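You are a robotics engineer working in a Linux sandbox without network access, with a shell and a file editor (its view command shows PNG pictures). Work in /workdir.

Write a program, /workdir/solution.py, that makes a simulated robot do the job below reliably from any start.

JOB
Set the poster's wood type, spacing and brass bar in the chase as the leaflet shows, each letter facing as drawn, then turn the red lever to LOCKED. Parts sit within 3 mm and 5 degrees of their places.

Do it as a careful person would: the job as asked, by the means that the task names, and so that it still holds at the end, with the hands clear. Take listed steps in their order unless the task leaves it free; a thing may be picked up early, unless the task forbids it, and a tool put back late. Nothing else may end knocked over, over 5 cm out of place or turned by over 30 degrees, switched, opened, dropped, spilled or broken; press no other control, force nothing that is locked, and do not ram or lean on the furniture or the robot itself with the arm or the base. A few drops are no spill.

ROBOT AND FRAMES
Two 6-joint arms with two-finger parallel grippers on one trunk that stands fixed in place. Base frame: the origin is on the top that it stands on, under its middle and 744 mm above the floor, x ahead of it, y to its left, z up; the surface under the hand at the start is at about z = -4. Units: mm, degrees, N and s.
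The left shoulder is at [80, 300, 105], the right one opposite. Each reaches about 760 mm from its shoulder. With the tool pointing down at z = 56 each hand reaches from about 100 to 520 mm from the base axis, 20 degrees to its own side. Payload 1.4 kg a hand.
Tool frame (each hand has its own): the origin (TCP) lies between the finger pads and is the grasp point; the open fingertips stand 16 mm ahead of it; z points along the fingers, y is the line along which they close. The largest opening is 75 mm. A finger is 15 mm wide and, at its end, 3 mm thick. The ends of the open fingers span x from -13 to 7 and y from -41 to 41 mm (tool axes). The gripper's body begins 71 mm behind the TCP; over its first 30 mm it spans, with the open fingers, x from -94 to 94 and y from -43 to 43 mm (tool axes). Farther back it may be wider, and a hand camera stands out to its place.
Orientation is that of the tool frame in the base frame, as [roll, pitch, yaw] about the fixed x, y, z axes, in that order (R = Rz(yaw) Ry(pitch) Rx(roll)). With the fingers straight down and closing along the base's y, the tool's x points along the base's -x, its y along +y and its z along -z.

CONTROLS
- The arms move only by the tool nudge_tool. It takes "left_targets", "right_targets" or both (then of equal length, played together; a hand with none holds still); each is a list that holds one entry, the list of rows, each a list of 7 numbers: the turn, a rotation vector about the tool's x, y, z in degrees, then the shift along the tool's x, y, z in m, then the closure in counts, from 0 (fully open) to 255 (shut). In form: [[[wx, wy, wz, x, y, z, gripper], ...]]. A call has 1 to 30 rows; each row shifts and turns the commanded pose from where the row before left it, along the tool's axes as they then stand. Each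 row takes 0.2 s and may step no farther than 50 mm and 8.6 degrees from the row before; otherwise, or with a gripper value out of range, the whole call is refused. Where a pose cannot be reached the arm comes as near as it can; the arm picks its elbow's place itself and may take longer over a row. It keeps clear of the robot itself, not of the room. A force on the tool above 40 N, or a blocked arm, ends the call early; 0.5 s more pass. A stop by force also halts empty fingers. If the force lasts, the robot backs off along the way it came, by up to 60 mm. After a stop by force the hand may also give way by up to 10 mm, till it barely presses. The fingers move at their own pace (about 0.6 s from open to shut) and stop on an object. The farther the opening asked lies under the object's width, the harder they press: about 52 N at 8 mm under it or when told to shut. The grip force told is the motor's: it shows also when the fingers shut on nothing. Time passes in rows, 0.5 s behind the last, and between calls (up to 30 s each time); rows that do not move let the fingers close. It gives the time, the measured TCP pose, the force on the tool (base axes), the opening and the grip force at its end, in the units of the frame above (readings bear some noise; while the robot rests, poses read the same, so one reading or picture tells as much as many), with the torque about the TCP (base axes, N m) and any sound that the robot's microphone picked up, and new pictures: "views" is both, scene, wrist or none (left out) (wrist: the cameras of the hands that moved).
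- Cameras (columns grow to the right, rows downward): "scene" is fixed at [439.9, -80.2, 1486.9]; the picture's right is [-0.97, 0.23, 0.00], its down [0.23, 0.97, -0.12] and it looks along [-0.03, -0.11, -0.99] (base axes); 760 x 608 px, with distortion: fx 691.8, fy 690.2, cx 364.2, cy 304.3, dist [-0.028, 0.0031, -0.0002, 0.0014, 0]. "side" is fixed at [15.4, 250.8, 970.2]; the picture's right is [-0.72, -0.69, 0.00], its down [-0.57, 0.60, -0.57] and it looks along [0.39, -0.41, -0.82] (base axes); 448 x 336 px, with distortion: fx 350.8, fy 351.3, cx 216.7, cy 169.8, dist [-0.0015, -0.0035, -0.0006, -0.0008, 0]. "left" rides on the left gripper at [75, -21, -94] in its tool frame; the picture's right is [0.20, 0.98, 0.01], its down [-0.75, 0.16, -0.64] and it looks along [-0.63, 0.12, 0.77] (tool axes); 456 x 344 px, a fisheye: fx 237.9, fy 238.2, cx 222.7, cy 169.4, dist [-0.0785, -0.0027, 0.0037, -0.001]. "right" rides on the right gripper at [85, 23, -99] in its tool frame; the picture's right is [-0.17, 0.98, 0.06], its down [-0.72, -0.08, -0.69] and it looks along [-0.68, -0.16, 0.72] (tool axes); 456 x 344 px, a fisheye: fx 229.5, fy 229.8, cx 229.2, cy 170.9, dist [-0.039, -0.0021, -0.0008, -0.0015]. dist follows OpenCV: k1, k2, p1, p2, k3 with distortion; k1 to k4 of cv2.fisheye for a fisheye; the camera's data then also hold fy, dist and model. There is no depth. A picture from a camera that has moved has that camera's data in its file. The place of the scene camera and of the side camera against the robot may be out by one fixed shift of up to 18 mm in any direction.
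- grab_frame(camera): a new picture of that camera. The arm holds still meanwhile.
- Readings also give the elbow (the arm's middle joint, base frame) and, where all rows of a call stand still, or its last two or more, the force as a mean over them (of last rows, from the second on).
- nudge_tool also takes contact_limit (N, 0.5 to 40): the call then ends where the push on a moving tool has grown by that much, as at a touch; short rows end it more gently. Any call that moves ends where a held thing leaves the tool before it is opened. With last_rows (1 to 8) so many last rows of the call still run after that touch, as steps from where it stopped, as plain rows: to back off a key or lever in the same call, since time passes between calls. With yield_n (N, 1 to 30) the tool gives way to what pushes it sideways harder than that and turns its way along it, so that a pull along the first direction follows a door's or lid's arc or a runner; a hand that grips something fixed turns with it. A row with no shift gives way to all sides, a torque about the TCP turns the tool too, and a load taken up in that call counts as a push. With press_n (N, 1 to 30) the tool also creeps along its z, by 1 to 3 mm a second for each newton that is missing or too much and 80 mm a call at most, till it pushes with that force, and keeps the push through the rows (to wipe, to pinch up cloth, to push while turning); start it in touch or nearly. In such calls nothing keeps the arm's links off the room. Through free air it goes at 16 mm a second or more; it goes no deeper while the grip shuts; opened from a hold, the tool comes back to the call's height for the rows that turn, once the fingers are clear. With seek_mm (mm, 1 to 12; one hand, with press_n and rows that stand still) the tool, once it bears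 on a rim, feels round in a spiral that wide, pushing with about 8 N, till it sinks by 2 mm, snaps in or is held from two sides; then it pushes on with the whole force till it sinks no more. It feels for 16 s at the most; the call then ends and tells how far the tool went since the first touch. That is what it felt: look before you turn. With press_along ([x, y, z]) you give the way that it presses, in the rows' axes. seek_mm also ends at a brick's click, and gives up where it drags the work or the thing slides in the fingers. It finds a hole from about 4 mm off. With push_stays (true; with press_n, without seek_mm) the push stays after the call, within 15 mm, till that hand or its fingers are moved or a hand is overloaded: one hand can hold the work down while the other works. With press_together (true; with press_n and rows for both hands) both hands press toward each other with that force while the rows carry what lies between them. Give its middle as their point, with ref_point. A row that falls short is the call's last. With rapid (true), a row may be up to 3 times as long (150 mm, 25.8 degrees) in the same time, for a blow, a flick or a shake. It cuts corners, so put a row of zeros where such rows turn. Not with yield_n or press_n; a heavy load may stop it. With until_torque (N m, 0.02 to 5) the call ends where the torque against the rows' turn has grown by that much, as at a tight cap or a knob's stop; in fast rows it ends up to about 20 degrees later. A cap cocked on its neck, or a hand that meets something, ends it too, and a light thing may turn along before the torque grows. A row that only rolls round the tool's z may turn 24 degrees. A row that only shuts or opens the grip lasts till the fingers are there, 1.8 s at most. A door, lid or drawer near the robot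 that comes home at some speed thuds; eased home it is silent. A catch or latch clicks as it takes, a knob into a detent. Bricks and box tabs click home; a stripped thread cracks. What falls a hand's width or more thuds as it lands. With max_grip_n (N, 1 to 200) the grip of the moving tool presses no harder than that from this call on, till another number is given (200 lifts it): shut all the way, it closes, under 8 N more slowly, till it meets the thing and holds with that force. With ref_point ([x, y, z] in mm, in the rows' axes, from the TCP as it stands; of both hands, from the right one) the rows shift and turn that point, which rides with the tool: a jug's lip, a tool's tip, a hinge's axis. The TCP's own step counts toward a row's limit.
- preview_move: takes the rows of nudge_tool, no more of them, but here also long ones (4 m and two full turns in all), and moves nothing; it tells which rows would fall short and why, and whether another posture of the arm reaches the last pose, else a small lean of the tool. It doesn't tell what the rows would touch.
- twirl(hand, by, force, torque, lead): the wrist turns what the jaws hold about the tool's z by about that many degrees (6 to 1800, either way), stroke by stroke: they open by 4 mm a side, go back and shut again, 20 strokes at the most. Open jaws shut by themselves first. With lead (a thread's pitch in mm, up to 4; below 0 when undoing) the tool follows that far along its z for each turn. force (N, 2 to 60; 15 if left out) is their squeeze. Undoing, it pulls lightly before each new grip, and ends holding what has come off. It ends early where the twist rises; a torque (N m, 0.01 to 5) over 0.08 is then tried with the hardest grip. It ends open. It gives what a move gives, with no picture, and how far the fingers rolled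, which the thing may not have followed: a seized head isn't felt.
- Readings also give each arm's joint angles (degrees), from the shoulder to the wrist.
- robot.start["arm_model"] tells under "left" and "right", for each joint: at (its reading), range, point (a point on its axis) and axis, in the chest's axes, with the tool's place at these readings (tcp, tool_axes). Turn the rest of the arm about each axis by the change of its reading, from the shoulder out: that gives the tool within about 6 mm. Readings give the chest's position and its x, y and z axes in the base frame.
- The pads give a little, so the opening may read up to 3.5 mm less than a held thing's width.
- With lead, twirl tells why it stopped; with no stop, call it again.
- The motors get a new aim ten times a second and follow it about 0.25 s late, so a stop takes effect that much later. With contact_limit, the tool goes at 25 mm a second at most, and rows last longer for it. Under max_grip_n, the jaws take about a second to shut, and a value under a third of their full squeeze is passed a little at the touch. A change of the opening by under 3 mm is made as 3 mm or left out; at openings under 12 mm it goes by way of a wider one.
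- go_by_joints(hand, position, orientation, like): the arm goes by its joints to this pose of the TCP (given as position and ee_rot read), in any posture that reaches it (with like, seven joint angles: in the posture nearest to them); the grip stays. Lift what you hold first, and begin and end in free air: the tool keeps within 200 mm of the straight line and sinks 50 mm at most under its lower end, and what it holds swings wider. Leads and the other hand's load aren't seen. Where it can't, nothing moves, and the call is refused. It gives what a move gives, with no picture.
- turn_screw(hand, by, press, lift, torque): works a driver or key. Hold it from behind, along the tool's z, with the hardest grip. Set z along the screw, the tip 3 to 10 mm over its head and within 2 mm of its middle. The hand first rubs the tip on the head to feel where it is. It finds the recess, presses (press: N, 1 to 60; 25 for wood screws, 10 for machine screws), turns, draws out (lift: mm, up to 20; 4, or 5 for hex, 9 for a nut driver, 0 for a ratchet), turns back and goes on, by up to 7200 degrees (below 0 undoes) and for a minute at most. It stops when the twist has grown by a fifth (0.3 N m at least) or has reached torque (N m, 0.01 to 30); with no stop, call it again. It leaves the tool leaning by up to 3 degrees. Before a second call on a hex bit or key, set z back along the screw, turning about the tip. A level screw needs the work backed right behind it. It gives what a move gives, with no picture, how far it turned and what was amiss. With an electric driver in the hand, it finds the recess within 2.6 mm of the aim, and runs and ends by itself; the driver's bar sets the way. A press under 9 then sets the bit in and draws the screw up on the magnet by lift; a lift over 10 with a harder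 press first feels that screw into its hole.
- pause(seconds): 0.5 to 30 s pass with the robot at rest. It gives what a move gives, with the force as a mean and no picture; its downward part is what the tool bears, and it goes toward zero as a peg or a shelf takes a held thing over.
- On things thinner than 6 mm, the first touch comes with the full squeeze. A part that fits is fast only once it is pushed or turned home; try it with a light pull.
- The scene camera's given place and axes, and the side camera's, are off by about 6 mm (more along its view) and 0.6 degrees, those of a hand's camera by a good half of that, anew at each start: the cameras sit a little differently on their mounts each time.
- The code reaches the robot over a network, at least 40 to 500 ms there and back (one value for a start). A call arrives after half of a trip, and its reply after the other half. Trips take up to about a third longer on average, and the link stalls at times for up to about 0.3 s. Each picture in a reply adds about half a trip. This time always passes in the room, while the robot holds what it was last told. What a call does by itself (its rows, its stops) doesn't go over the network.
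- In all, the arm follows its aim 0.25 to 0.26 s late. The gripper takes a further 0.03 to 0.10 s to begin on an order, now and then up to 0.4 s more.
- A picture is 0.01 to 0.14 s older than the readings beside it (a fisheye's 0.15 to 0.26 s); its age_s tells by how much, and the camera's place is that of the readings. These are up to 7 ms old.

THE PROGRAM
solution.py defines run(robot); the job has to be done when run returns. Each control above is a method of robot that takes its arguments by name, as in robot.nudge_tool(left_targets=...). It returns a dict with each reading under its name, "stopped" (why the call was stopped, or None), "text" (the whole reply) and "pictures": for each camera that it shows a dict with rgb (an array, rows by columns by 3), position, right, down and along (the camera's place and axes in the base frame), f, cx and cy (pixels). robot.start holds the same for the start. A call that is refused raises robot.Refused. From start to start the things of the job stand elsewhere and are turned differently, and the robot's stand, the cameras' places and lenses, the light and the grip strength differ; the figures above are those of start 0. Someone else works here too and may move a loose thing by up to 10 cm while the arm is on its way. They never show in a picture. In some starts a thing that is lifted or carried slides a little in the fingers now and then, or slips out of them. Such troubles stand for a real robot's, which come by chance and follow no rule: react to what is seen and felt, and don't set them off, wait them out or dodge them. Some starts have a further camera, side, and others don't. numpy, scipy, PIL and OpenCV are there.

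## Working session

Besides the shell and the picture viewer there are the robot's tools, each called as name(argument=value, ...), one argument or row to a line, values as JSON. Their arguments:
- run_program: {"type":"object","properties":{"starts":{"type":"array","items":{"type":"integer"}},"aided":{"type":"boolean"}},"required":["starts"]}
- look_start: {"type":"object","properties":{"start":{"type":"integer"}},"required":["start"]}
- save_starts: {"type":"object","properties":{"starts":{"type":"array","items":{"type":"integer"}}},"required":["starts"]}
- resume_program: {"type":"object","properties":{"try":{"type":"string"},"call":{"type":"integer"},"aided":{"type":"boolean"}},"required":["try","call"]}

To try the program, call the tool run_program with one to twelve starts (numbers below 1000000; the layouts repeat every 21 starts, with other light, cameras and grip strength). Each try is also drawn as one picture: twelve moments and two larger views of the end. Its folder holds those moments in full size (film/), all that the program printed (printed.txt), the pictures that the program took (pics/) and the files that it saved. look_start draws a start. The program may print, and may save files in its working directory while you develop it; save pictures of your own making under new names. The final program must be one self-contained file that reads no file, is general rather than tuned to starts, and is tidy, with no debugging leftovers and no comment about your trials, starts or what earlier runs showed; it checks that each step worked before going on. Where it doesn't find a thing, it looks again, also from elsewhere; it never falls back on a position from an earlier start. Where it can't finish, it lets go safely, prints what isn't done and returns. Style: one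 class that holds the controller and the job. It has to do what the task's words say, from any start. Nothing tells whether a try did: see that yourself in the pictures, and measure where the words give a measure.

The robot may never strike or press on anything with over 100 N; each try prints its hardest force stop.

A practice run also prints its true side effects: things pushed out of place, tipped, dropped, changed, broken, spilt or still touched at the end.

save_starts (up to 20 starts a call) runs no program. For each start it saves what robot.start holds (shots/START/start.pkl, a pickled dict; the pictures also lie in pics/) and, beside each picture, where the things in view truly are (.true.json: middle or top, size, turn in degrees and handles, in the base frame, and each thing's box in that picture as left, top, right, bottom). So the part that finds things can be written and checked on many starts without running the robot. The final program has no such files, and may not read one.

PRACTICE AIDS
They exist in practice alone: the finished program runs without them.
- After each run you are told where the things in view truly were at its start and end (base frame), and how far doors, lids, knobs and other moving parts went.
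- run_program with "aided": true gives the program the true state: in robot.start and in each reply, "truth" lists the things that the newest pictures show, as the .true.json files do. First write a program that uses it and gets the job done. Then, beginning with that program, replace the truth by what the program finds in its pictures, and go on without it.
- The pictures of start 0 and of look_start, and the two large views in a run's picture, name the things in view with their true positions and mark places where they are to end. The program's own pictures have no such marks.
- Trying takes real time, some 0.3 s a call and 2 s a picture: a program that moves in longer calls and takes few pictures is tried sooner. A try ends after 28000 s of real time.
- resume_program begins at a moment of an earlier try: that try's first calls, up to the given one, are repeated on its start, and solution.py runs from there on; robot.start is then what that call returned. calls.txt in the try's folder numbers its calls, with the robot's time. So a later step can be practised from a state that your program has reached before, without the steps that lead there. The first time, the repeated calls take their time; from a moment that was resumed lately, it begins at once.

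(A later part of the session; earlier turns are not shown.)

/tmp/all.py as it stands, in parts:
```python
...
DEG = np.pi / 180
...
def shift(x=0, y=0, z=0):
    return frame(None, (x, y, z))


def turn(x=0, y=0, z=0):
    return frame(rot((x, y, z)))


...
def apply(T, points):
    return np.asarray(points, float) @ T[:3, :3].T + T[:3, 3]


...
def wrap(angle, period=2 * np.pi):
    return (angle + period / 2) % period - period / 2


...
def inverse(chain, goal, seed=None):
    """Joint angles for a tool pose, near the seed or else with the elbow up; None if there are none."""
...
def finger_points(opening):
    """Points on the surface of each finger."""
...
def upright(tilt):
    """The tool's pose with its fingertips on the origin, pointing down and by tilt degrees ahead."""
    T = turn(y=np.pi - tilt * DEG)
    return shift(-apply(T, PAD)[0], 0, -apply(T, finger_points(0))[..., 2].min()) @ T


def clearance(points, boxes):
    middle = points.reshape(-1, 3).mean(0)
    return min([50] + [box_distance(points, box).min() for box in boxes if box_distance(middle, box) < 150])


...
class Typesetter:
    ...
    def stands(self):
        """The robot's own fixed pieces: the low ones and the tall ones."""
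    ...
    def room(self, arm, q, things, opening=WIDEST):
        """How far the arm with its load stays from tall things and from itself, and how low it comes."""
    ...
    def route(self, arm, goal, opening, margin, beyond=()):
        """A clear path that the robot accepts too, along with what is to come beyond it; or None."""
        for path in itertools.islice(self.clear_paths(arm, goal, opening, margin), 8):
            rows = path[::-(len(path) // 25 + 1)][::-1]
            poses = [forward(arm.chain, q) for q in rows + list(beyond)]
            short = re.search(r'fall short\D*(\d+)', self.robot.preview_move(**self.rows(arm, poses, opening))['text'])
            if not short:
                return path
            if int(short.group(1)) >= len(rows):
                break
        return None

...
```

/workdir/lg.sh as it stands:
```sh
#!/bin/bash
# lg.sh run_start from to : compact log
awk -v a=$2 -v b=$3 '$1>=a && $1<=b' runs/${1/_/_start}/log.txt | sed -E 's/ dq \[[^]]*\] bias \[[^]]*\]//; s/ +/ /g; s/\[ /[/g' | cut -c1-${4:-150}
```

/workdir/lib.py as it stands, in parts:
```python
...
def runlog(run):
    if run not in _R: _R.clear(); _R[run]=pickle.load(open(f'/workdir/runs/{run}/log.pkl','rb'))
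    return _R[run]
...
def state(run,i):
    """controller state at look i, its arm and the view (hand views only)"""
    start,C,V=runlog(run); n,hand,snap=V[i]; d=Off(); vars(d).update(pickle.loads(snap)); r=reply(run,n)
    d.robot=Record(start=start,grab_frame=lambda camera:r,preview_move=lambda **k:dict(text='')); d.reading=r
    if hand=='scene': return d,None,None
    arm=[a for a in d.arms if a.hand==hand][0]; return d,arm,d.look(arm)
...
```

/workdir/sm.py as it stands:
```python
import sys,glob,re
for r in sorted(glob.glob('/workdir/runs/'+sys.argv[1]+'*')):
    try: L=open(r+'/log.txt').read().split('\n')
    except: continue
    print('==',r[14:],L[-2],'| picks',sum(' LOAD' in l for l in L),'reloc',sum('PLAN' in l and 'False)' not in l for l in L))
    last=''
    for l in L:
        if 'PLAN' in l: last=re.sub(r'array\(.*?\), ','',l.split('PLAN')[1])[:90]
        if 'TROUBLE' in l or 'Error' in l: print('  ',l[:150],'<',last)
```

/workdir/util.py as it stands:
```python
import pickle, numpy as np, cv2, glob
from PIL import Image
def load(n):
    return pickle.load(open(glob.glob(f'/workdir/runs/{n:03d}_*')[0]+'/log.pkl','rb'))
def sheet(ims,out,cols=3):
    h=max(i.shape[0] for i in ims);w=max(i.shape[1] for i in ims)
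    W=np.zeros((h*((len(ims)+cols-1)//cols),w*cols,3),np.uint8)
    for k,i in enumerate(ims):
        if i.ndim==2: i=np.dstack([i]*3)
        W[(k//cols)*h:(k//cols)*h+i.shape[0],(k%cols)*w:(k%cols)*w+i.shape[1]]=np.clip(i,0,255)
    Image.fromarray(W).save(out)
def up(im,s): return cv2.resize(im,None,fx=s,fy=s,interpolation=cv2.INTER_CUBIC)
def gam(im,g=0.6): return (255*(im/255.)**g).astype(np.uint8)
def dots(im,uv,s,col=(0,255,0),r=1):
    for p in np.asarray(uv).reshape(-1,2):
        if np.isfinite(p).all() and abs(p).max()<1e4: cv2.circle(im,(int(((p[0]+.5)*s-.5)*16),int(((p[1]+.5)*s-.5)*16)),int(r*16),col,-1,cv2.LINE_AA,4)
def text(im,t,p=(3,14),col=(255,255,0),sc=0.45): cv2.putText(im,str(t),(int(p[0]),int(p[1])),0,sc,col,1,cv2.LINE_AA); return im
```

```bash
cd /workdir && export OMP_NUM_THREADS=1; cat > g1.py <<'E'
from lib import *
run='015_start21'; start,C,V=runlog(run); d,_,_=state(run,len(V)-1)
arm=d.arms[0]; print(arm.chain.range/DEG, arm.chain.point)
ch=arm.chain
for r in (520,550,580,610,640):
    print('r',r)
    for tilt in (-45,-40,-33,-28,-20,20,28,36,42):
        o=''
        for yaw in range(-180,180,15):
            T=shift(*(ch.point[0]*(1,1,0)+(r,0,12)))@turn(z=yaw*DEG)@upright(tilt)
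            q=inverse(ch,T); q2=inverse(ch,shift(z=42)@T)
            if q is None or q2 is None: o+='  .'
            elif not ((q>ch.range[:,0]+.07).all() and (q<ch.range[:,1]-.07).all()): o+=' j%d'%(1+np.argmax(np.maximum(ch.range[:,0]-q,q-ch.range[:,1])))
            else: o+='%3d'%(min(q[2],q2[2])/DEG)
        print('%4d'%tilt,o)
E
python3 g1.py
```

```text
[[-148.  173.]
 [ -88.  118.]
 [   2.  175.]
 [ -88.   88.]
 [   2.  178.]
 [-118.  118.]] [[  60.1 -300.    64.3]
 [  70.5 -317.1  105.2]
 [  74.5 -323.7  369.1]
 [ 205.7 -539.1  365. ]
 [ 226.2 -573.   291. ]
 [ 205.5 -539.5  255.7]]
r 520
 -45  j6 j6 j6 j6 75 41  .  .  .  .  .  .  .  .  .  .  .  .  . 41 75 j6 j6 j6
 -40  j6 j6 j6 j6 72 40  .  .  .  .  .  .  .  .  .  .  .  .  . 40 72 j6 j6 j6
 -33  j6 j6 j6 j6 67 36  .  .  .  .  .  .  .  .  .  .  .  .  . 36 67 j6 j6 j6
 -28  j6 j6 j6 j6 63 33  .  .  .  .  .  .  .  .  .  .  .  .  . 33 63 j6 j6 j6
 -20  j6 j6 j6 j6 55 24  .  .  .  .  .  .  .  .  .  .  .  .  . 24 55 j6 j6 j6
  20   .  .  .  .  .  .  .  .  . 25 35 40 41 40 36 25  .  .  .  .  .  .  .  .
  28   .  .  .  .  .  .  .  . 35 50 58 63 64 63 58 50 36  .  .  .  .  .  .  .
  36   .  .  .  .  .  .  .  . 49 64 73 78 80 78 73 64 49  .  .  .  .  .  .  .
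  42   .  .  .  .  .  .  . 20 57 73 83 88 90 88 83 73 57 20  .  .  .  .  .  .
r 550
 -45  j6 j6 j6 j6 63  .  .  .  .  .  .  .  .  .  .  .  .  .  .  . 63 j6 j6 j6
 -40  j6 j6 j6 j6 58  .  .  .  .  .  .  .  .  .  .  .  .  .  .  . 58 j6 j6 j6
 -33  j6 j6 j6 j6 52  .  .  .  .  .  .  .  .  .  .  .  .  .  .  . 52 j6 j6 j6
 -28  j6 j6 j6 j6 46  .  .  .  .  .  .  .  .  .  .  .  .  .  .  . 46 j6 j6 j6
 -20  j6 j6 j6 j6 31  .  .  .  .  .  .  .  .  .  .  .  .  .  .  . 31 j6 j6 j6
  20   .  .  .  .  .  .  .  .  .  .  .  .  .  .  .  .  .  .  .  .  .  .  .  .
  28   .  .  .  .  .  .  .  .  .  . 38 45 47 45 38  .  .  .  .  .  .  .  .  .
  36   .  .  .  .  .  .  .  .  . 48 60 66 68 66 60 48  .  .  .  .  .  .  .  .
  42   .  .  .  .  .  .  .  . 36 60 72 78 80 78 72 60 36  .  .  .  .  .  .  .
r 580
 -45  j6 j6 j6 j6 45  .  .  .  .  .  .  .  .  .  .  .  .  .  .  . 45 j6 j6 j6
 -40  j6 j6 j6 j6 39  .  .  .  .  .  .  .  .  .  .  .  .  .  .  . 39 j6 j6 j6
 -33  j6 j6 j6 j6 22  .  .  .  .  .  .  .  .  .  .  .  .  .  .  . 22 j6 j6 j6
 -28  j6 j6 j6 j6  .  .  .  .  .  .  .  .  .  .  .  .  .  .  .  .  . j6 j6 j6
 -20  j6 j6 j6 j6  .  .  .  .  .  .  .  .  .  .  .  .  .  .  .  .  . j6 j6 j6
  20   .  .  .  .  .  .  .  .  .  .  .  .  .  .  .  .  .  .  .  .  .  .  .  .
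  28   .  .  .  .  .  .  .  .  .  .  .  .  .  .  .  .  .  .  .  .  .  .  .  .
  36   .  .  .  .  .  .  .  .  .  . 41 50 53 50 41  .  .  .  .  .  .  .  .  .
  42   .  .  .  .  .  .  .  .  . 41 57 65 68 65 57 41  .  .  .  .  .  .  .  .
r 610
 -45  j6 j6 j6 j6  .  .  .  .  .  .  .  .  .  .  .  .  .  .  .  .  . j6 j6 j6
 -40  j6 j6 j6 j6  .  .  .  .  .  .  .  .  .  .  .  .  .  .  .  .  . j6 j6 j6
 -33  j6 j6 j6 j6  .  .  .  .  .  .  .  .  .  .  .  .  .  .  .  .  . j6 j6 j6
 -28  j6 j6 j6 j6  .  .  .  .  .  .  .  .  .  .  .  .  .  .  .  .  . j6 j6 j6
 -20  j6 j6 j6  .  .  .  .  .  .  .  .  .  .  .  .  .  .  .  .  .  .  . j6 j6
  20   .  .  .  .  .  .  .  .  .  .  .  .  .  .  .  .  .  .  .  .  .  .  .  .
  28   .  .  .  .  .  .  .  .  .  .  .  .  .  .  .  .  .  .  .  .  .  .  .  .
  36   .  .  .  .  .  .  .  .  .  .  .  . 25  .  .  .  .  .  .  .  .  .  .  .
  42   .  .  .  .  .  .  .  .  .  . 36 48 52 49 36  .  .  .  .  .  .  .  .  .
r 640
 -45  j6 j6 j6 j6  .  .  .  .  .  .  .  .  .  .  .  .  .  .  .  .  . j6 j6 j6
 -40  j6 j6 j6 j6  .  .  .  .  .  .  .  .  .  .  .  .  .  .  .  .  . j6 j6 j6
 -33  j6 j6 j6  .  .  .  .  .  .  .  .  .  .  .  .  .  .  .  .  .  .  . j6 j6
 -28  j6 j6 j6  .  .  .  .  .  .  .  .  .  .  .  .  .  .  .  .  .  .  . j6 j6
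 -20   .  .  .  .  .  .  .  .  .  .  .  .  .  .  .  .  .  .  .  .  .  .  .  .
  20   .  .  .  .  .  .  .  .  .  .  .  .  .  .  .  .  .  .  .  .  .  .  .  .
  28   .  .  .  .  .  .  .  .  .  .  .  .  .  .  .  .  .  .  .  .  .  .  .  .
  36   .  .  .  .  .  .  .  .  .  .  .  .  .  .  .  .  .  .  .  .  .  .  .  .
  42   .  .  .  .  .  .  .  .  .  .  .  . 20  .  .  .  .  .  .  .  .  .  .  .
```

```bash
cd /workdir && export OMP_NUM_THREADS=1; cat > g2.py <<'E'
from lib import *
import re,collections
for run in ('018_start3','017_start2','017_start3'):
    M=pickle.load(open(f'runs/{run}/map.pkl','rb')); print(run,len(M))
    c=collections.Counter(re.sub(r'[-\d.]+','#',m[-1])[:230] for m in M)
    for k,v in c.most_common(5): print(v,repr(k))
M=pickle.load(open('runs/018_start3/map.pkl','rb'))
ok=[m for m in M if 'fall short' not in m[-1]]
ok.sort(key=lambda m:norm(m[1][:2]))
for m in ok[:45]:
    b=np.arctan2(m[1][1],m[1][0]); print(m[1].round(),'r%.0f'%norm(m[1][:2]),'relyaw %.0f tilt %.0f lean %.0f'%(wrap(m[2]-b)/DEG,m[3],m[4]),(m[6]/DEG).round())
E
python3 g2.py
```

```text
018_start3 500
174 'every row is in reach'
171 "right hand would fall short: row # (row #: the arm would meet the robot's body; short by # mm and # degrees; no clear posture reaches the last pose from here; it does with the tool turned by [#, #, #] degrees about the base axes)"
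70 "right hand would fall short: row #, # (row #: the arm would meet the robot's body; short by # mm and # degrees; no clear posture reaches the last pose from here)"
59 "right hand would fall short: row # (row #: the arm would meet the robot's body; short by # mm and # degrees; no clear posture reaches the last pose from here)"
24 "right hand would fall short: row #, # (row #: the arm would meet the robot's body; short by # mm and # degrees; no clear posture reaches the last pose from here; it does with the tool turned by [#, #, #] degrees about the base axe"
017_start2 1000
253 'every row is in reach'
184 "right hand would fall short: row # (row #: the arm would meet the robot's body; short by # mm and # degrees; no clear posture reaches the last pose from here)"
182 "right hand would fall short: row # (row #: the arm would meet the robot's body; short by # mm and # degrees; no clear posture reaches the last pose from here; it does with the tool turned by [#, #, #] degrees about the base axes)"
177 "right hand would fall short: row #, # (row #: the arm would meet the robot's body; short by # mm and # degrees; no clear posture reaches the last pose from here)"
42 'left hand would fall short: row #, # (row #: the arm would meet the other arm; short by # mm and # degrees; no clear posture reaches the last pose from here)'
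017_start3 1000
248 'every row is in reach'
207 "right hand would fall short: row #, # (row #: the arm would meet the robot's body; short by # mm and # degrees; no clear posture reaches the last pose from here)"
171 "right hand would fall short: row # (row #: the arm would meet the robot's body; short by # mm and # degrees; no clear posture reaches the last pose from here; it does with the tool turned by [#, #, #] degrees about the base axes)"
155 "right hand would fall short: row # (row #: the arm would meet the robot's body; short by # mm and # degrees; no clear posture reaches the last pose from here)"
47 'left hand would fall short: row #, # (row #: the arm would meet the other arm; short by # mm and # degrees; no clear posture reaches the last pose from here)'
[ 47. -18.   9.] r50 relyaw 57 tilt 22 lean 42 [-53.   2. 143.  77.  67. -89.]
[52. -6.  3.] r52 relyaw 105 tilt 34 lean 35 [ -18.    3.  142.   80.   73. -112.]
[ 64. -10.  14.] r64 relyaw 86 tilt -6 lean 34 [  9.  -1. 141.  75.  83. -72.]
[64. 13.  1.] r66 relyaw -153 tilt 25 lean -38 [-18.   3. 142.  79.  93. 115.]
[ 55. -37.   5.] r67 relyaw -97 tilt 20 lean -32 [-32.  -4. 142.  76. 105.  98.]
[ 66. -16.   7.] r68 relyaw -29 tilt -16 lean -18 [-14.  -7. 143.  66.  97.  33.]
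[ 69. -10.  16.] r70 relyaw -92 tilt -16 lean -35 [-38.   4. 139.  75.  91.  67.]
[ 54. -47.   4.] r72 relyaw -65 tilt -26 lean -32 [-62.  12. 137.  71.  92.  52.]
[ 52. -50.   0.] r72 relyaw 89 tilt -8 lean 45 [-26.  15. 136.  74.  84. -76.]
[ 59. -42.  14.] r73 relyaw 94 tilt -22 lean 41 [ -1.  13. 137.  76.  91. -68.]
[54. 48.  1.] r73 relyaw 33 tilt 15 lean 44 [  4.   5. 142.  71.  63. -75.]
[76. -3. 10.] r76 relyaw 77 tilt -13 lean 30 [ 17.   1. 140.  72.  86. -62.]
[75. 14. 14.] r76 relyaw 91 tilt 5 lean 33 [ 21.  -3. 139.  76.  80. -82.]
[ 75. -21.  16.] r78 relyaw -49 tilt -10 lean 0 [-40. -24. 148.  65.  86.  25.]
[76. 18.  7.] r79 relyaw -45 tilt -19 lean -23 [  6.   2. 139.  69.  96.  43.]
[ 59. -54.   5.] r79 relyaw 30 tilt -22 lean -41 [  6.   9. 142.  67. 117.  36.]
[66. 46.  1.] r80 relyaw 108 tilt 15 lean 33 [ 44.  -0. 140.  75.  80. -97.]
[70. 40. 20.] r80 relyaw -96 tilt 7 lean -35 [ 19.  -1. 137.  78.  99.  87.]
[47. 65.  2.] r81 relyaw 14 tilt -39 lean 37 [ 46.  27. 128.  75.  78. -41.]
[58. 59.  5.] r83 relyaw -42 tilt -11 lean -41 [ 54.  13. 133.  73. 105.  60.]
[ 54. -64.  15.] r83 relyaw 7 tilt -36 lean -7 [-41.  12. 133.  71.  95.   5.]
[81. 22.  1.] r84 relyaw -11 tilt -38 lean -21 [ 19.  21. 131.  71.  97.  25.]
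[ 81. -22.   6.] r84 relyaw 96 tilt 4 lean 40 [ -2.   8. 135.  76.  82. -85.]
[80. 29. 20.] r85 relyaw 23 tilt -30 lean 13 [ 26.   7. 134.  72.  88. -22.]
[81. 30.  5.] r86 relyaw -35 tilt 17 lean -33 [ 54.  -9. 145.  68. 118.  69.]
[65. 57.  5.] r87 relyaw -45 tilt -10 lean 0 [ 21. -20. 148.  61.  86.  24.]
[55. 69.  9.] r89 relyaw 93 tilt 31 lean 39 [  39.   10.  133.   81.   69. -103.]
[89. -5. 18.] r89 relyaw -49 tilt -9 lean -19 [ -9.  -9. 139.  69.  97.  47.]
[89. -8.  8.] r89 relyaw -57 tilt -32 lean 0 [-39.   4. 140.  66.  78.  19.]
[69. 59. 12.] r90 relyaw 92 tilt 19 lean 30 [ 37.  -2. 137.  77.  74. -95.]
[83. 36.  7.] r91 relyaw -87 tilt -28 lean 0 [-28.  -8. 148.  63.  74.  32.]
[71. 57.  1.] r91 relyaw 113 tilt -2 lean 44 [ 66.  13. 135.  75.  89. -87.]
[49. 76.  8.] r91 relyaw -58 tilt -6 lean -25 [ 53.  -3. 139.  69. 100.  57.]
[ 76. -49.  11.] r91 relyaw 94 tilt -25 lean 44 [  0.  20. 132.  77.  93. -69.]
[57. 72.  6.] r91 relyaw 66 tilt 17 lean 42 [ 35.  10. 134.  76.  68. -84.]
[71. 58. 12.] r92 relyaw -36 tilt -25 lean 0 [ 19.  -0. 138.  66.  83.  14.]
[ 53. -75.  16.] r92 relyaw 90 tilt -35 lean 0 [  2.  -2. 146.  66. 109. -29.]
[92.  9.  0.] r92 relyaw 31 tilt -11 lean 28 [ -3.   3. 138.  66.  76. -45.]
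[92.  8. 13.] r93 relyaw 92 tilt -34 lean 0 [ 62.  -3. 147.  65. 109. -30.]
[89. 27.  3.] r93 relyaw -23 tilt -10 lean -27 [ 30.   0. 139.  66. 105.  41.]
[89. 29.  6.] r93 relyaw -47 tilt -23 lean 0 [ -8.  -3. 141.  63.  82.  20.]
[84. 40. 17.] r94 relyaw 82 tilt 7 lean 28 [ 29.  -5. 137.  74.  78. -80.]
[ 85. -41.   1.] r94 relyaw 110 tilt 13 lean 17 [ -17.  -17.  146.   71.   81. -101.]
[ 72. -61.  12.] r94 relyaw -38 tilt 39 lean -44 [ 13.   7. 142.  76. 129.  90.]
[ 83. -46.  19.] r94 relyaw -22 tilt -30 lean 0 [-41.   6. 133.  70.  85.   8.]
```

```bash
cd /workdir && python3 sm.py 015 | cut -c1-170 | head -70; grep -h INSPECT runs/015*/log.txt | sed -E 's/.*fix \[(.*)\]/\1/' | python3 -c "
import sys,numpy as np
A=np.array([list(map(float,l.split())) for l in sys.stdin]); print(len(A),np.percentile(np.hypot(A[:,0],A[:,1]),(50,90,99)),np.percentile(A[:,2],(1,10,50,90,99)))"
```

```text
== 015_start10 173 time 521 in calls 211 sim 413.0 | picks 2 reloc 5
   61 TROUBLE the narrow is not where it was <  narrow (28.0 -251.7 2.0 y6.5 t0.1) ('left', 0, 0, 0, '0.0', False) 0.3s t 139.7
   65 TROUBLE the narrow is not where it was <  narrow (-87.6 363.7 2.0 y93.3 t0.2) ('left', 0, 0, 0, '0.0', False) 0.1s t 180.7
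   75 TROUBLE the narrow is not where it was <  narrow (27.8 -251.5 2.0 y6.8 t0.1) ('left', 0, 0, 0, '0.0', False) 0.2s t 192.7
   79 TROUBLE the narrow is not where it was <  narrow (-87.9 363.8 2.0 y93.3 t0.2) ('left', 0, 0, 0, '0.0', False) 0.1s t 233.6
   89 TROUBLE the narrow is not where it was <  narrow (27.9 -251.6 2.0 y7.4 t0.1) ('left', 0, 0, 0, '0.0', False) 0.2s t 245.7
   157 TROUBLE the N does not lie as it seemed to <  N (-177.5 69.4 6.2 y61.8 t0.0) ('left', 0, 0, -20, '6.1', False) 1.2s t 379.6
   159 TROUBLE the N cannot be taken <  N (-190.5 61.2 6.2 y36.5 t0.0) None 1.2s t 384.9
   164 TROUBLE the left arm fell short <  N (-190.5 61.2 6.2 y36.5 t0.0) None 0.9s t 390.8
   166 TROUBLE the N cannot be taken <  N (-190.5 61.2 6.2 y36.5 t0.0) None 2.1s t 396.8
   168 TROUBLE the N cannot be taken <  N (-190.5 61.2 6.2 y36.5 t0.0) None 0.7s t 402.4
== 015_start21 321 time 623 in calls 369 sim 602.0 | picks 10 reloc 9
   124 TROUBLE the N does not lie as it seemed to <  N (143.2 -278.3 6.6 y116.4 t0.0) ('right', 2, 0, 20, '2.8', False) 0.3s t 270.3
   310 TROUBLE the I cannot be taken <  I (-215.2 -20.8 6.6 y111.9 t0.5) None 0.6s t 562.0
   311 TROUBLE the I cannot be taken <  I (-215.2 -20.8 6.6 y111.9 t0.5) None 0.6s t 567.1
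   312 TROUBLE the I cannot be taken <  I (-215.2 -20.8 6.6 y111.9 t0.5) None 0.7s t 571.8
   313 TROUBLE the I cannot be taken <  I (-215.2 -20.8 6.6 y111.9 t0.5) None 1.2s t 576.7
   314 TROUBLE the I cannot be taken <  I (-215.2 -20.8 6.6 y111.9 t0.5) None 0.6s t 581.5
   315 TROUBLE the I cannot be taken <  I (-215.2 -20.8 6.6 y111.9 t0.5) None 0.6s t 586.1
== 015_start22 515 time 1051 in calls 595 sim 1014.1 | picks 14 reloc 5
   70 TROUBLE the narrow is not where it was <  narrow (-251.2 101.6 1.9 y72.9 t0.1) ('right', 0, 0, 10, '1.0', False) 13.3s t 123.9
   328 TROUBLE the A does not lie as it seemed to <  A (29.9 -189.7 6.0 y-88.1 t0.5) ('right', 0, 0, 0, '0.0', False) 0.3s t 631.6
   409 TROUBLE the wide is not where it was <  wide (-74.3 -438.9 1.9 y135.2 t0.4) ('right', 2, 0, 0, '0.0', False) 0.1s t 752.9
   418 TROUBLE the wide does not lie as it seemed to <  wide (-74.3 -439.0 1.9 y134.9 t0.2) ('right', 2, 0, 0, '0.0', False) 0.1s t 773.9
   462 TROUBLE the wide is not where it was <  wide (-76.2 -432.6 1.9 y46.6 t2.8) ('right', 0, 0, 0, '0.0', False) 0.5s t 876.5
   472 TROUBLE the wide does not lie as it seemed to <  wide (-74.3 -439.0 1.9 y135.1 t0.2) ('right', 2, 0, 0, '0.0', False) 0.2s t 896.7
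   509 TROUBLE the wide cannot be taken <  wide (-211.0 -92.8 1.9 y89.7 t0.2) None 0.8s t 994.5
   510 TROUBLE the wide cannot be taken <  wide (-211.0 -92.8 1.9 y89.7 t0.2) None 0.8s t 1001.4
== 015_start3 755 time 1152 in calls 890 sim 1204.9 | picks 23 reloc 4
   487 TROUBLE the left arm fell short <  9 (-219.1 21.6 6.5 y-64.0 t0.0) ('left', 0, 0, 20, '2.8', False) 4.3s t 858.4
   682 TROUBLE the bar does not lie as it seemed to <  bar (-81.3 -482.4 2.1 y105.0 t0.3) ('right', 2, 0, 10, '1.5', False) 0.1s t 1098.7
== 015_start4 947 time 1017 in calls 684 sim 1028.0 | picks 17 reloc 9
   121 TROUBLE the I is not where it was <  I (-161.7 371.3 5.7 y41.3 t0.6) ('right', 0, 0, 0, '0.0', False) 0.5s t 247.1
   325 TROUBLE the right arm fell short <  F (-204.1 52.9 5.7 y-24.4 t0.0) None 9.7s t 544.5
   682 TROUBLE the A cannot be taken <  A (-197.2 -94.8 5.7 y20.0 t0.3) None 1.5s t 974.3
   734 TROUBLE the A cannot be taken <  A (-197.2 -94.8 5.7 y20.0 t0.3) None 1.9s t 982.0
   786 TROUBLE the A cannot be taken <  A (-197.2 -94.8 5.7 y20.0 t0.3) None 1.5s t 989.7
   838 TROUBLE the A cannot be taken <  A (-197.2 -94.8 5.7 y20.0 t0.3) None 1.5s t 997.7
   890 TROUBLE the A cannot be taken <  A (-197.2 -94.8 5.7 y20.0 t0.3) None 2.0s t 1005.7
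   942 TROUBLE the A cannot be taken <  A (-197.2 -94.8 5.7 y20.0 t0.3) None 1.7s t 1013.8
== 015_start5 1104 time 1773 in calls 1264 sim 1954.8 | picks 29 reloc 5
   432 TROUBLE the wide is not where it was <  wide (-78.6 226.8 1.9 y171.0 t0.1) ('left', 2, 0, 0, '0.0', False) 0.3s t 871.6
   441 TROUBLE the wide is not where it was <  wide (-78.6 226.8 1.9 y172.1 t0.0) ('left', 2, 0, 0, '0.0', False) 0.3s t 930.7
   450 TROUBLE the wide does not lie as it seemed to <  wide (-78.5 226.7 1.9 y170.9 t0.1) ('left', 2, 0, 0, '0.0', False) 0.5s t 989.6
   902 TROUBLE the M does not lie as it seemed to <  M (-53.5 -15.4 11.3 y-134.4 t0.5) ('right', 2, 0, 36, '10.3', False) 1.4s t 1578.8
   913 TROUBLE the M has slid too far in the fingers <  M (-34.7 -286.7 6.0 y39.7 t0.6) ('right', 0, 0, 0, '0.9', False) 0.1s t 1587.8
   937 TROUBLE the M does not go down <  M (-1.1 -175.4 6.0 y-0.1 t0.0) ('right', 0, 0, -10, '1.0', False) 0.5s t 1623.5
   963 TROUBLE the M does not go down <  M (-0.3 -175.0 6.0 y0.0 t0.0) ('right', 0, 0, -10, '1.0', False) 0.5s t 1668.8
== 015_start6 839 time 798 in calls 510 sim 779.0 | picks 12 reloc 7
   268 TROUBLE the reglet does not lie as it seemed to <  reglet (-75.9 175.2 2.1 y29.8 t0.0) ('right', 0, 0, 0, '0.0', False) 0.3s t 476.6
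   477 TROUBLE the wide is not where it was <  wide (-126.7 398.2 2.1 y73.1 t0.7) ('left', 0, 0, 20, '2.8', False) 9.8s t 698.8
   551 TROUBLE the wide cannot be taken <  wide (-245.6 -59.0 2.1 y1.4 t0.1) None 5.3s t 723.5
   622 TROUBLE the wide cannot be taken <  wide (-245.6 -59.0 2.1 y1.4 t0.1) None 3.0s t 723.5
   693 TROUBLE the wide cannot be taken <  wide (-245.6 -59.0 2.1 y1.4 t0.1) None 2.8s t 723.5
   764 TROUBLE the wide cannot be taken <  wide (-245.6 -59.0 2.1 y1.4 t0.1) None 2.3s t 723.5
   835 TROUBLE the wide cannot be taken <  wide (-245.6 -59.0 2.1 y1.4 t0.1) None 2.3s t 723.5
== 015_start7 683 time 1245 in calls 978 sim 1307.3 | picks 21 reloc 3
== 015_start8 843 time 1222 in calls 954 sim 1354.7 | picks 22 reloc 1
   757 TROUBLE the bar does not go down <  bar (82.9 -336.0 1.8 y125.0 t1.0) ('right', 0, 0, 0, '0.9', False) 0.1s t 1169.8
162 [ 3.33445647  6.43132723 11.05224124] [-8.1056 -1.738   0.57    3.484   6.5505]
```

```bash
cd /workdir && ./lg.sh 015_5 925 940 170; echo; ./lg.sh 015_5 953 965 170; echo; ./lg.sh 015_5 979 996 170
```

```text
925 mv r 2 T (1.6 -175.8 63.8 y-0.3 t9.6) [0.02 0.2 -0. ] e91 w 58.2 [-2.1, 0.3, -1.0] 
925 look 90 right
925 edges chase_edges 55 0.85 [1.57 -0.32 -0.18] [0.08 0.37 -0.53]
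925 refit M [-1.27 -0.34 -1.51] [-0.19 3. -0.19] mis 0.02 hue 0.05 shown 1.00 ok
925 take_in 3 gone new
925 INSPECT M (-1.1 -175.4 6.0 y-0.3 t0.0) fix [1.27 0.34 1.51]
926 mv r 4 (-0.1 -175.4 39.8 y-0.3 t9.8) [-1.23 0.36 0.61] e96 w 58.2 [-0.5, 0.9, 1.8] 
927 mv r 3 (-0.2 -176.0 20.2 y-0.3 t9.9) [-1.24 -0.8 -0.98] e98 w 58.2 [-0.6, 0.0, 1.0] 
928 mv r 3 T (-0.6 -175.9 19.0 y-0.3 t10.2) [-0.47 0.34 -1.2 ] e98 w 40.3 [-0.3, -0.2, 1.6] 
929 mv r 6 (-0.4 -175.4 65.4 y-0.1 t10.0) [0.27 0.17 -0.95] e92 w 40.3 [0.7, -1.1, -1.3] 
931 mv r 15 (-27.3 -120.0 67.0 y-89.6 t10.1) [-0.66 -1.53 0.64] e120 w 40.3 [1.1, 0.9, 0.6] 
932 mv r 2 T (-27.3 -120.2 67.0 y-89.6 t10.0) [0.01 -0. 0. ] e120 w 40.3 [2.3, 0.2, 0.3] 
932 look 91 right
932 edges chase_edges 105 1.00 [-1.01 -0.89 -0.12] [0.12 0.4 0.09]
932 LOAD M [0.08 -0.43 0.19] [-0. 3.37 -0.09] mis 0.03 hue 0.07 shown 0.90 ok w -0.8
933 mv r 8 (-25.9 -61.0 58.3 y-90.3 t10.2) [0.15 -1.45 -0.09] e119 w 40.3 [-0.5, -1.6, 0.6] 
934 mv r 1 (-26.6 -59.3 58.6 y-90.1 t10.2) [0.05 -0.72 0.2 ] e119 w 40.3 [-0.3, -1.2, -1.8] 
935 mv r 3 (-27.3 -59.2 40.3 y-90.1 t10.2) [-0.68 -0.63 0.19] e122 w 40.3 [0.6, 0.3, 1.2] 
936 mv r 4 T (-28.0 -50.2 41.3 y-89.6 t11.2) [0.45 -7.74 -3.57] e121 w 40.3 [-1.1, -4.8, 0.2] 
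937 mv r 10 T (-27.9 -49.8 38.7 y-89.2 t12.3) [0.32 -3.57 15.95] e123 w 40.3 [-0.2, -6.4, 15.7] 
937 TROUBLE the M does not go down
938 mv r 1 T (-27.5 -50.3 39.8 y-89.0 t12.4) [0.34 -0.42 1.1 ] e122 w 40.3 [-1.8, -2.0, 1.7] 
939 mv r 4 (-27.3 -51.2 66.8 y-89.3 t12.5) [0.2 -0.89 -0.41] e118 w 40.3 [0.2, 1.0, -1.7] 

953 mv r 3 T (1.9 -174.7 22.0 y-0.2 t10.2) [0.51 0.04 -0.3 ] e97 w 40.3 [0.9, 0.6, 2.2] 
954 mv r 6 (2.6 -174.4 68.3 y-0.2 t10.2) [0.7 0.32 -1.04] e90 w 40.3 [0.1, -0.1, -1.9] 
956 mv r 15 (-27.8 -121.5 69.9 y-89.8 t9.9) [-1.14 -1.26 0.58] e120 w 40.3 [1.4, 1.3, -1.0] 
957 mv r 2 T (-27.8 -121.7 69.7 y-89.9 t9.8) [-0.08 0.11 -0.2 ] e120 w 40.3 [1.6, 1.1, -0.2] 
957 look 94 right
957 edges chase_edges 105 1.00 [-1.46 -0.93 -0.02] [0.08 0.51 0.08]
957 LOAD M [0.1 -0.54 0.44] [0.11 3.28 -0.17] mis 0.03 hue 0.07 shown 0.92 ok w -0.8
958 mv r 8 (-26.3 -62.6 58.9 y-90.2 t10.1) [-0.16 -1.46 -2.44] e118 w 40.3 [-1.9, -1.5, -0.2] 
959 mv r 1 (-24.7 -59.8 62.7 y-90.2 t10.4) [1.91 0.48 1.36] e118 w 40.3 [1.7, -0.9, -0.4] 
960 mv r 3 (-28.2 -61.2 41.8 y-89.9 t10.1) [-1.57 -0.89 -1.27] e122 w 40.3 [0.4, -1.0, 0.1] 
961 mv r 1 (-27.0 -60.7 42.7 y-90.1 t10.2) [-0.33 -0.51 -0.36] e121 w 40.3 [-0.6, -0.5, -0.5] 
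962 mv r 4 T (-27.3 -52.2 44.2 y-89.6 t11.2) [1.12 -7.99 -3.58] e121 w 40.3 [-1.6, -5.2, -0.1] 
963 mv r 10 T (-27.8 -51.6 41.2 y-89.3 t12.3) [0.36 -3.6 15.51] e122 w 40.3 [0.1, -7.7, 15.2] 
963 TROUBLE the M does not go down
964 mv r 1 T (-27.6 -52.1 42.4 y-89.3 t12.3) [0.24 -0.51 1.2 ] e122 w 40.3 [-1.3, -2.6, 0.9] 
965 mv r 4 (-26.3 -53.4 69.6 y-89.5 t12.3) [1.33 -1.29 -0.45] e118 w 40.3 [0.2, 0.0, -1.4] 

979 mv r 3 T (1.1 -174.0 19.9 y-0.2 t10.3) [-0.64 -0.23 -0.4 ] e97 w 40.3 [-0.9, -0.1, 1.8] 
980 mv r 6 (1.0 -173.9 66.2 y-0.2 t10.1) [0.05 -0.81 -1.04] e91 w 40.3 [-0.2, 0.4, -2.1] 
982 mv r 15 (-27.4 -119.4 68.5 y-89.5 t10.1) [-0.63 0.56 1.24] e120 w 40.3 [2.1, 1.6, 1.2] 
983 mv r 2 T (-27.0 -119.7 68.4 y-89.6 t10.1) [0.36 -0.34 -0.09] e119 w 40.3 [1.4, 0.5, -0.4] 
983 look 97 right
983 edges chase_edges 105 1.00 [-0.9 -0.82 -0.18] [0.08 0.39 0.12]
983 LOAD M [-0.1 -0.47 0.06] [-0.01 3.23 -0.18] mis 0.04 hue 0.07 shown 0.91 ok w -0.8
984 mv r 8 (-26.9 -63.2 57.8 y-90.2 t10.4) [-1.01 -1.88 -1.51] e119 w 40.3 [-2.3, -1.0, -1.7] 
985 mv r 1 (-26.5 -60.7 59.7 y-90.2 t10.4) [0.11 -0.54 0.39] e119 w 40.3 [-0.2, -1.0, -1.2] 
986 mv r 3 (-28.3 -60.6 40.1 y-90.2 t10.1) [-1.61 -0.47 -0.92] e122 w 40.3 [0.8, 0.2, 0.5] 
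987 mv r 1 (-27.2 -60.4 40.0 y-90.2 t10.2) [-0.07 -1.05 -0.99] e122 w 40.3 [-2.6, -0.5, -0.6] 
988 mv r 4 T (-27.5 -53.4 41.7 y-90.0 t11.0) [0.38 -8.53 -4.04] e121 w 40.3 [-0.9, -4.9, -0.2] 
989 mv r 10 T (-28.1 -54.7 22.8 y-90.1 t10.3) [-0.67 -5.7 -0.89] e124 w 40.3 [-0.1, -0.3, 2.4] 
989 DOWN M [0.62 -1.6 -2.49] [-0.69 -0.04 -0.08]
990 mv r 1 T (-28.1 -54.9 23.0 y-90.1 t10.3) [0.15 -0.41 0.21] e124 w 40.3 [0.7, 0.0, 1.2] 
991 mv r 3 T (-28.3 -55.0 22.6 y-90.1 t10.3) [0.2 -0.83 -0.18] e124 w 49.3 [0.7, 0.6, -0.3] 
992 mv r 6 (-27.1 -54.0 67.7 y-90.1 t10.4) [1.24 0.83 1.47] e117 w 49.3 [0.4, 0.2, -1.2] 
993 mv r 2 T (-26.4 -53.9 68.9 y-90.0 t10.4) [0.97 -0.28 1.22] e117 w 75.0 [-0.4, -0.2, -1.0] 
993 look 98 right
993 edges chase_edges 100 1.00 [1.26 0.71 0.31] [0.03 -0.1 0.13]
993 refit M [0.12 0.55 -2.42] [0.32 1.62 -0.51] mis 0.11 hue 0.09 shown 0.88 ok
995 mv r 23 (-54.2 60.3 65.0 y89.5 t0.0) [-0.4 -0.29 1.46] e81 w 0.0 [-1.1, -4.4, -1.1] 
996 mv r 3 (-55.7 62.1 47.7 y89.8 t0.2) [-0.61 0.49 0.58] e84 w 0.0 [0.6, 0.2, 1.1] 
```

```bash
cd /workdir && for r in runs/015*; do echo $r $(grep -h " DOWN" $r/log.txt | sed -E 's/.*DOWN ([a-zA-Z9]+) \[([^]]*)\].*/\1 \2/' | awk '{printf "%s:%.1f ", substr($1,1,3), $4}'); done; cat fin.py | head -30; ./lg.sh 015_8 745 760 170
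```

```text
runs/015_start10 nar:1.1 T:-1.0 N:0.1
runs/015_start21 nar:-4.2 nar:-1.9 T:-1.5 N:-0.7 N:-3.9 I:-0.5 R:-3.3 P:-1.5 reg:-1.8 F:-2.1 A:-1.7
runs/015_start22 nar:-0.5 T:-0.8 T:0.3 N:-2.3 I:-2.7 R:-4.3 R:-3.7 P:-1.5 reg:-0.4 F:-1.8 A:-0.5 I:1.1 I:-0.8 R:-4.1
runs/015_start3 nar:-3.9 T:-1.9 T:0.8 N:-3.2 N:-3.7 I:-2.9 R:-0.3 P:-0.7 reg:1.1 F:-3.2 A:-1.6 A:-1.6 I:-2.3 R:-2.3 wid:-3.8 reg:0.5 9:-1.4 9:-3.5 nar:-2.4 Y:-0.9 A:-2.6 M:-3.3 bar:-2.1
runs/015_start4 nar:-1.9 T:-0.5 N:-4.4 I:-0.3 R:-3.1 P:-1.5 reg:0.3 F:0.8 F:-0.7 A:-2.5 I:-2.4 I:-1.2 R:-3.9 wid:-0.3 reg:-1.4 9:-3.7 nar:0.1 Y:-0.5
runs/015_start5 nar:-1.5 T:-1.4 N:-2.3 I:-0.8 R:0.1 P:-1.3 reg:-0.8 F:0.5 F:-2.2 F:-1.4 A:-1.2 I:-1.3 R:-3.4 R:-4.1 wid:0.7 reg:-1.1 9:-2.8 9:-3.3 nar:0.3 Y:-0.1 A:-1.5 A:3.0 M:-1.8 M:-1.9 M:-2.0 M:-2.5 bar:-0.2
runs/015_start6 nar:-1.1 T:-0.5 N:-2.4 I:-1.6 R:-4.3 P:-1.8 reg:-2.7 reg:1.9 F:-1.4 A:-1.1 I:-1.7 R:-4.8
runs/015_start7 nar:-1.5 T:-0.6 N:-3.4 I:-0.9 R:-2.3 P:-1.4 reg:-0.6 F:-0.1 A:2.6 I:-0.2 I:0.5 I:-2.2 R:-4.0 wid:-1.0 reg:-2.2 9:-3.9 nar:-0.6 Y:-0.4 A:-1.7 A:-1.6 M:-2.2 bar:0.2
runs/015_start8 nar:-1.7 T:0.1 N:-2.7 I:-0.7 R:-3.2 P:-1.4 reg:2.0 F:-1.8 A:-1.4 I:-1.1 R:-2.7 wid:-0.8 reg:-1.3 9:-2.4 nar:0.3 Y:-1.2 A:-4.3 A:-2.4 M:-2.6 bar:-4.8 bar:0.2
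# last hand picture of each try, rectified onto the chase, with the slots drawn
from lib import *
import sys
ims=[]
for r in sorted(glob.glob('runs/'+sys.argv[1]+'*')):
    run=r[5:]
    if len(sys.argv)>2 and run.split('start')[1] not in sys.argv[2:]: continue
    V=runlog(run)[2]; i=max(k for k in range(len(V)) if V[k][1]!='scene'); d,arm,v=state(run,i); d.sight_chase(arm,v)
    im,_=top_view(v,v.image,20*d.scale,(132*d.scale,96*d.scale),0.6*d.scale)
    ims.append(text(np.ascontiguousarray(np.clip(im[::-1,::-1]*190,0,255).astype(np.uint8))[:440,:320].copy(),run))
sheet(ims,'v/a.png',min(5,len(ims)))
745 mv r 2 T (95.2 -354.8 56.7 y124.5 t1.2) [-0. 0.1 0. ] e104 w 28.2 [-0.4, -0.7, 0.6] 
745 look 77 right
745 refit bar [0.28 -0.29 -3.35] [-0.18 1.14 -0.2 ] mis 0.06 hue 0.04 shown 1.00 ok
745 take_in 1 gone new
745 INSPECT bar (82.9 -336.0 1.8 y124.8 t0.0) fix [-0.03 -0.36 3.35]
746 mv r 4 (96.4 -353.3 34.2 y124.9 t0.3) [1.23 0.36 0.39] e109 w 28.2 [0.9, -1.2, 1.0] 
747 mv r 3 (95.0 -354.2 15.0 y124.8 t0.2) [-0.19 -0.54 -0.76] e112 w 28.2 [0.3, 0.0, 0.8] 
748 mv r 3 T (96.1 -353.7 14.5 y124.9 t0.2) [1.11 0.52 -0.54] e112 w 11.6 [-0.1, 0.1, 0.6] 
749 mv r 6 (96.0 -353.0 62.9 y125.1 t0.3) [-0.04 0.71 1.26] e105 w 11.6 [0.5, 0.1, -2.4] 
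751 mv r 18 (-73.0 10.3 59.5 y90.2 t6.7) [2.36 -0.49 0.63] e48 w 11.6 [-2.3, -5.2, -4.1] 
752 mv r 2 T (-74.0 10.8 59.3 y90.3 t6.7) [-0.97 0.45 -0.22] e48 w 11.6 [-0.4, -2.7, -2.0] 
752 look 78 right
752 edges chase_edges 126 0.98 [-0.73 -0.25 0.18] [-0.05 0.06 -0.09]
752 LOAD bar [1.01 -0.11 -0.16] [0.03 -6.65 -0.03] mis 0.30 hue 0.20 shown 0.62 ok w -0.2
753 mv r 6 (-47.3 -19.6 47.1 y90.2 t12.9) [-0.28 -1.13 -1.3 ] e72 w 11.6 [2.2, 5.4, -0.5] 
754 mv r 1 (-46.0 -20.6 47.2 y90.0 t13.0) [-0.67 -1.36 -1.3 ] e72 w 11.6 [1.5, 4.0, -1.3] 
755 mv r 3 (-45.4 -19.1 27.3 y90.1 t13.7) [-1.09 0.67 0.11] e77 w 11.6 [1.2, 0.8, -2.1] 
756 mv r 3 T (-44.8 -20.5 28.2 y90.0 t14.3) [-1.56 12.77 4.71] e78 w 11.6 [0.0, 5.5, 0.8] 
757 mv r 8 T (-43.2 -19.8 22.1 y89.8 t8.2) [-1.06 8.9 10.27] e69 w 11.6 [-1.6, -2.3, -0.2] 
757 TROUBLE the bar does not go down
758 mv r 1 T (-43.8 -18.8 23.2 y89.8 t8.4) [-0.64 1.07 1.13] e68 w 11.6 [0.6, 0.7, -1.5] 
759 mv r 5 (-44.2 -18.9 57.4 y89.9 t8.3) [0.62 -0.57 -3.49] e61 w 11.6 [-1.3, -3.1, -3.3] 
```

```bash
cd /workdir && export OMP_NUM_THREADS=1; cat > g3.py <<'E'
from lib import *
run='015_start3'; start,C,V=runlog(run); d,_,_=state(run,len(V)-1)
arm=[a for a in d.arms if a.hand=='right'][0]
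for a in d.arms: a.errors=np.zeros(15); a.base=shift(z=-1.5); a.fix=np.eye(4); a.sense=0
d.cards=[]
for f,op in (('018_start3',0),('017_start3',75)):
    M=[m for m in pickle.load(open(f'runs/{f}/map.pkl','rb')) if m[0]=='right']
    X=[]
    for m in M:
        q,T=m[6],m[7]
        pts=apply(T,finger_points(op).reshape(-1,3))
        X.append(('fall short' not in m[-1],d.room(arm,q,d.stands()[1],op)[0],d.room(arm,q,[],op)[0],clearance(pts,d.stands()[0]),clearance(pts,d.stands()[1]),q[2]/DEG,m[1][2]))
    X=np.array(X); print(f)
    for lo,hi in ((-99,-10),(-10,0),(0,4),(4,8),(8,12),(12,16),(16,20),(20,30),(30,99)):
        s=(X[:,1]>=lo)&(X[:,1]<hi); s2=s&(X[:,3]>8); print(lo,hi,s.sum(),X[s,0].sum(),'| plate>8',s2.sum(),X[s2,0].sum())
    print(X[(X[:,0]==0)&(X[:,1]>8)][:25].round())
    print('ok but low'); print(X[(X[:,0]==1)&(X[:,1]<4)][:12].round())
E
python3 g3.py
```

```text
018_start3
-99 -10 228 3.0 | plate>8 223 3.0
-10 0 68 12.0 | plate>8 65 12.0
0 4 30 11.0 | plate>8 30 11.0
4 8 25 12.0 | plate>8 25 12.0
8 12 26 20.0 | plate>8 26 20.0
12 16 21 19.0 | plate>8 21 19.0
16 20 21 20.0 | plate>8 21 20.0
20 30 27 25.0 | plate>8 27 25.0
30 99 54 52.0 | plate>8 54 52.0
[[  0.  10.  10.  16.  34. 154.   8.]
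 [  0.  20.  20.  43.  50. 149.   9.]
 [  0.  22.  22.   9.  49. 148.   0.]
 [  0.   9.   9.  44.  40. 147.  18.]
 [  0.  19.  19.  14.  41. 148.   3.]
 [  0.   8.   8.  28.  32. 147.  15.]
 [  0.  40.  40.   9.  45. 140.   1.]
 [  0.  11.  11.  50.  45. 147.  17.]
 [  0.  33.  33.  32.  36. 140.  14.]
 [  0.   9.   9.  50.  50. 147.  16.]
 [  0.   9.   9.  40.  50. 152.   0.]
 [  0.  12.  12.  26.  44. 149.  13.]
 [  0.  13.  13.  25.  50. 156.   2.]]
ok but low
[[  1.   2.   2.  20.  50. 137.  16.]
 [  1.  -7.  -7.  36.  46. 142.  12.]
 [  1.  -9.  -9.  49.  50. 122.   4.]
 [  1.  -1.  -1.  24.  50. 144.   7.]
 [  1.  -0.  -0.  50.  50. 135.  14.]
 [  1.  -2.  -2.  50.  32. 159.  19.]
 [  1.  -0.  -0.  38.  50. 146.  14.]
 [  1.  -2.  -2.  37.  50. 136.  12.]
 [  1.  -0.  -0.  50.  33. 160.   4.]
 [  1.   3.   3.  48.  50. 126.   8.]
 [  1.   3.   3.  50.  50. 130.   8.]
 [  1.  -3.  -3.  50.  50. 125.   5.]]
017_start3
-99 -10 372 2.0 | plate>8 266 1.0
-10 0 94 10.0 | plate>8 82 9.0
0 4 51 13.0 | plate>8 45 12.0
4 8 28 11.0 | plate>8 24 10.0
8 12 30 20.0 | plate>8 26 19.0
12 16 35 27.0 | plate>8 35 27.0
16 20 31 25.0 | plate>8 31 25.0
20 30 29 18.0 | plate>8 28 17.0
30 99 30 28.0 | plate>8 30 28.0
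[[  0.  25.  25.  20.  31. 137.  13.]
 [  0.  24.  24.  24.  37. 141.  14.]
 [  0.  10.  10.  15.  32. 154.   8.]
 [  0.  25.  25.  10.  50. 138.   8.]
 [  0.  22.  27.  32.  22. 133.   9.]
 [  0.   8.   8.   5.  19. 148.   3.]
 [  0.  10.  10.  24.  10. 140.   1.]
 [  0.  16.  16.  32.  19. 137.  12.]
 [  0.  27.  27.  25.  42. 138.   2.]
 [  0.  14.  16.  21.  14. 140.   1.]
 [  0.  36.  36.  19.  47. 132.   3.]
 [  0.  22.  22.  32.  37. 137.  17.]
 [  0.  15.  15.  11.  33. 144.   8.]
 [  0.   9.   9.  44.  50. 147.  16.]
 [  0.   9.   9.   5.  50. 152.   0.]
 [  0.  10.  10.  41.  10. 137.  20.]
 [  0.  22.  22.  31.  26. 135.   1.]
 [  0.  12.  12.  18.  31. 148.  11.]
 [  0.  12.  12.  15.  50. 136.   5.]
 [  0.  14.  14.  19.  33. 149.   1.]
 [  0.  18.  18.  27.  35. 147.  14.]
 [  0.  24.  24.  31.  25. 134.   6.]
 [  0.  11.  11.  21.  15. 156.   2.]
 [  0.  31.  31.  29.  38. 134.   4.]
 [  0.  22.  22.  22.  43. 142.  17.]]
ok but low
[[  1.   2.   2.  25.  43. 137.  16.]
 [  1.  -7.  -7.  39.  22. 142.  12.]
 [  1.  -9.  -9.  44.  50. 122.   4.]
 [  1.  -0.  -0.  50.  38. 135.  14.]
 [  1.  -0.  -0.  38.  45. 146.  14.]
 [  1.   3.   3.  49.  46. 126.   8.]
 [  1.   3.   3.  49.  50. 130.   8.]
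 [  1.  -3.  -3.  50.  50. 125.   5.]
 [  1.  -5.  -5.  33.  33. 134.  20.]
 [  1.   4.   4.  41.  25. 132.  11.]
 [  1.  -9.  -9.  32.  39. 131.   1.]
 [  1.   1.   1.  36.  50. 132.  16.]]
```

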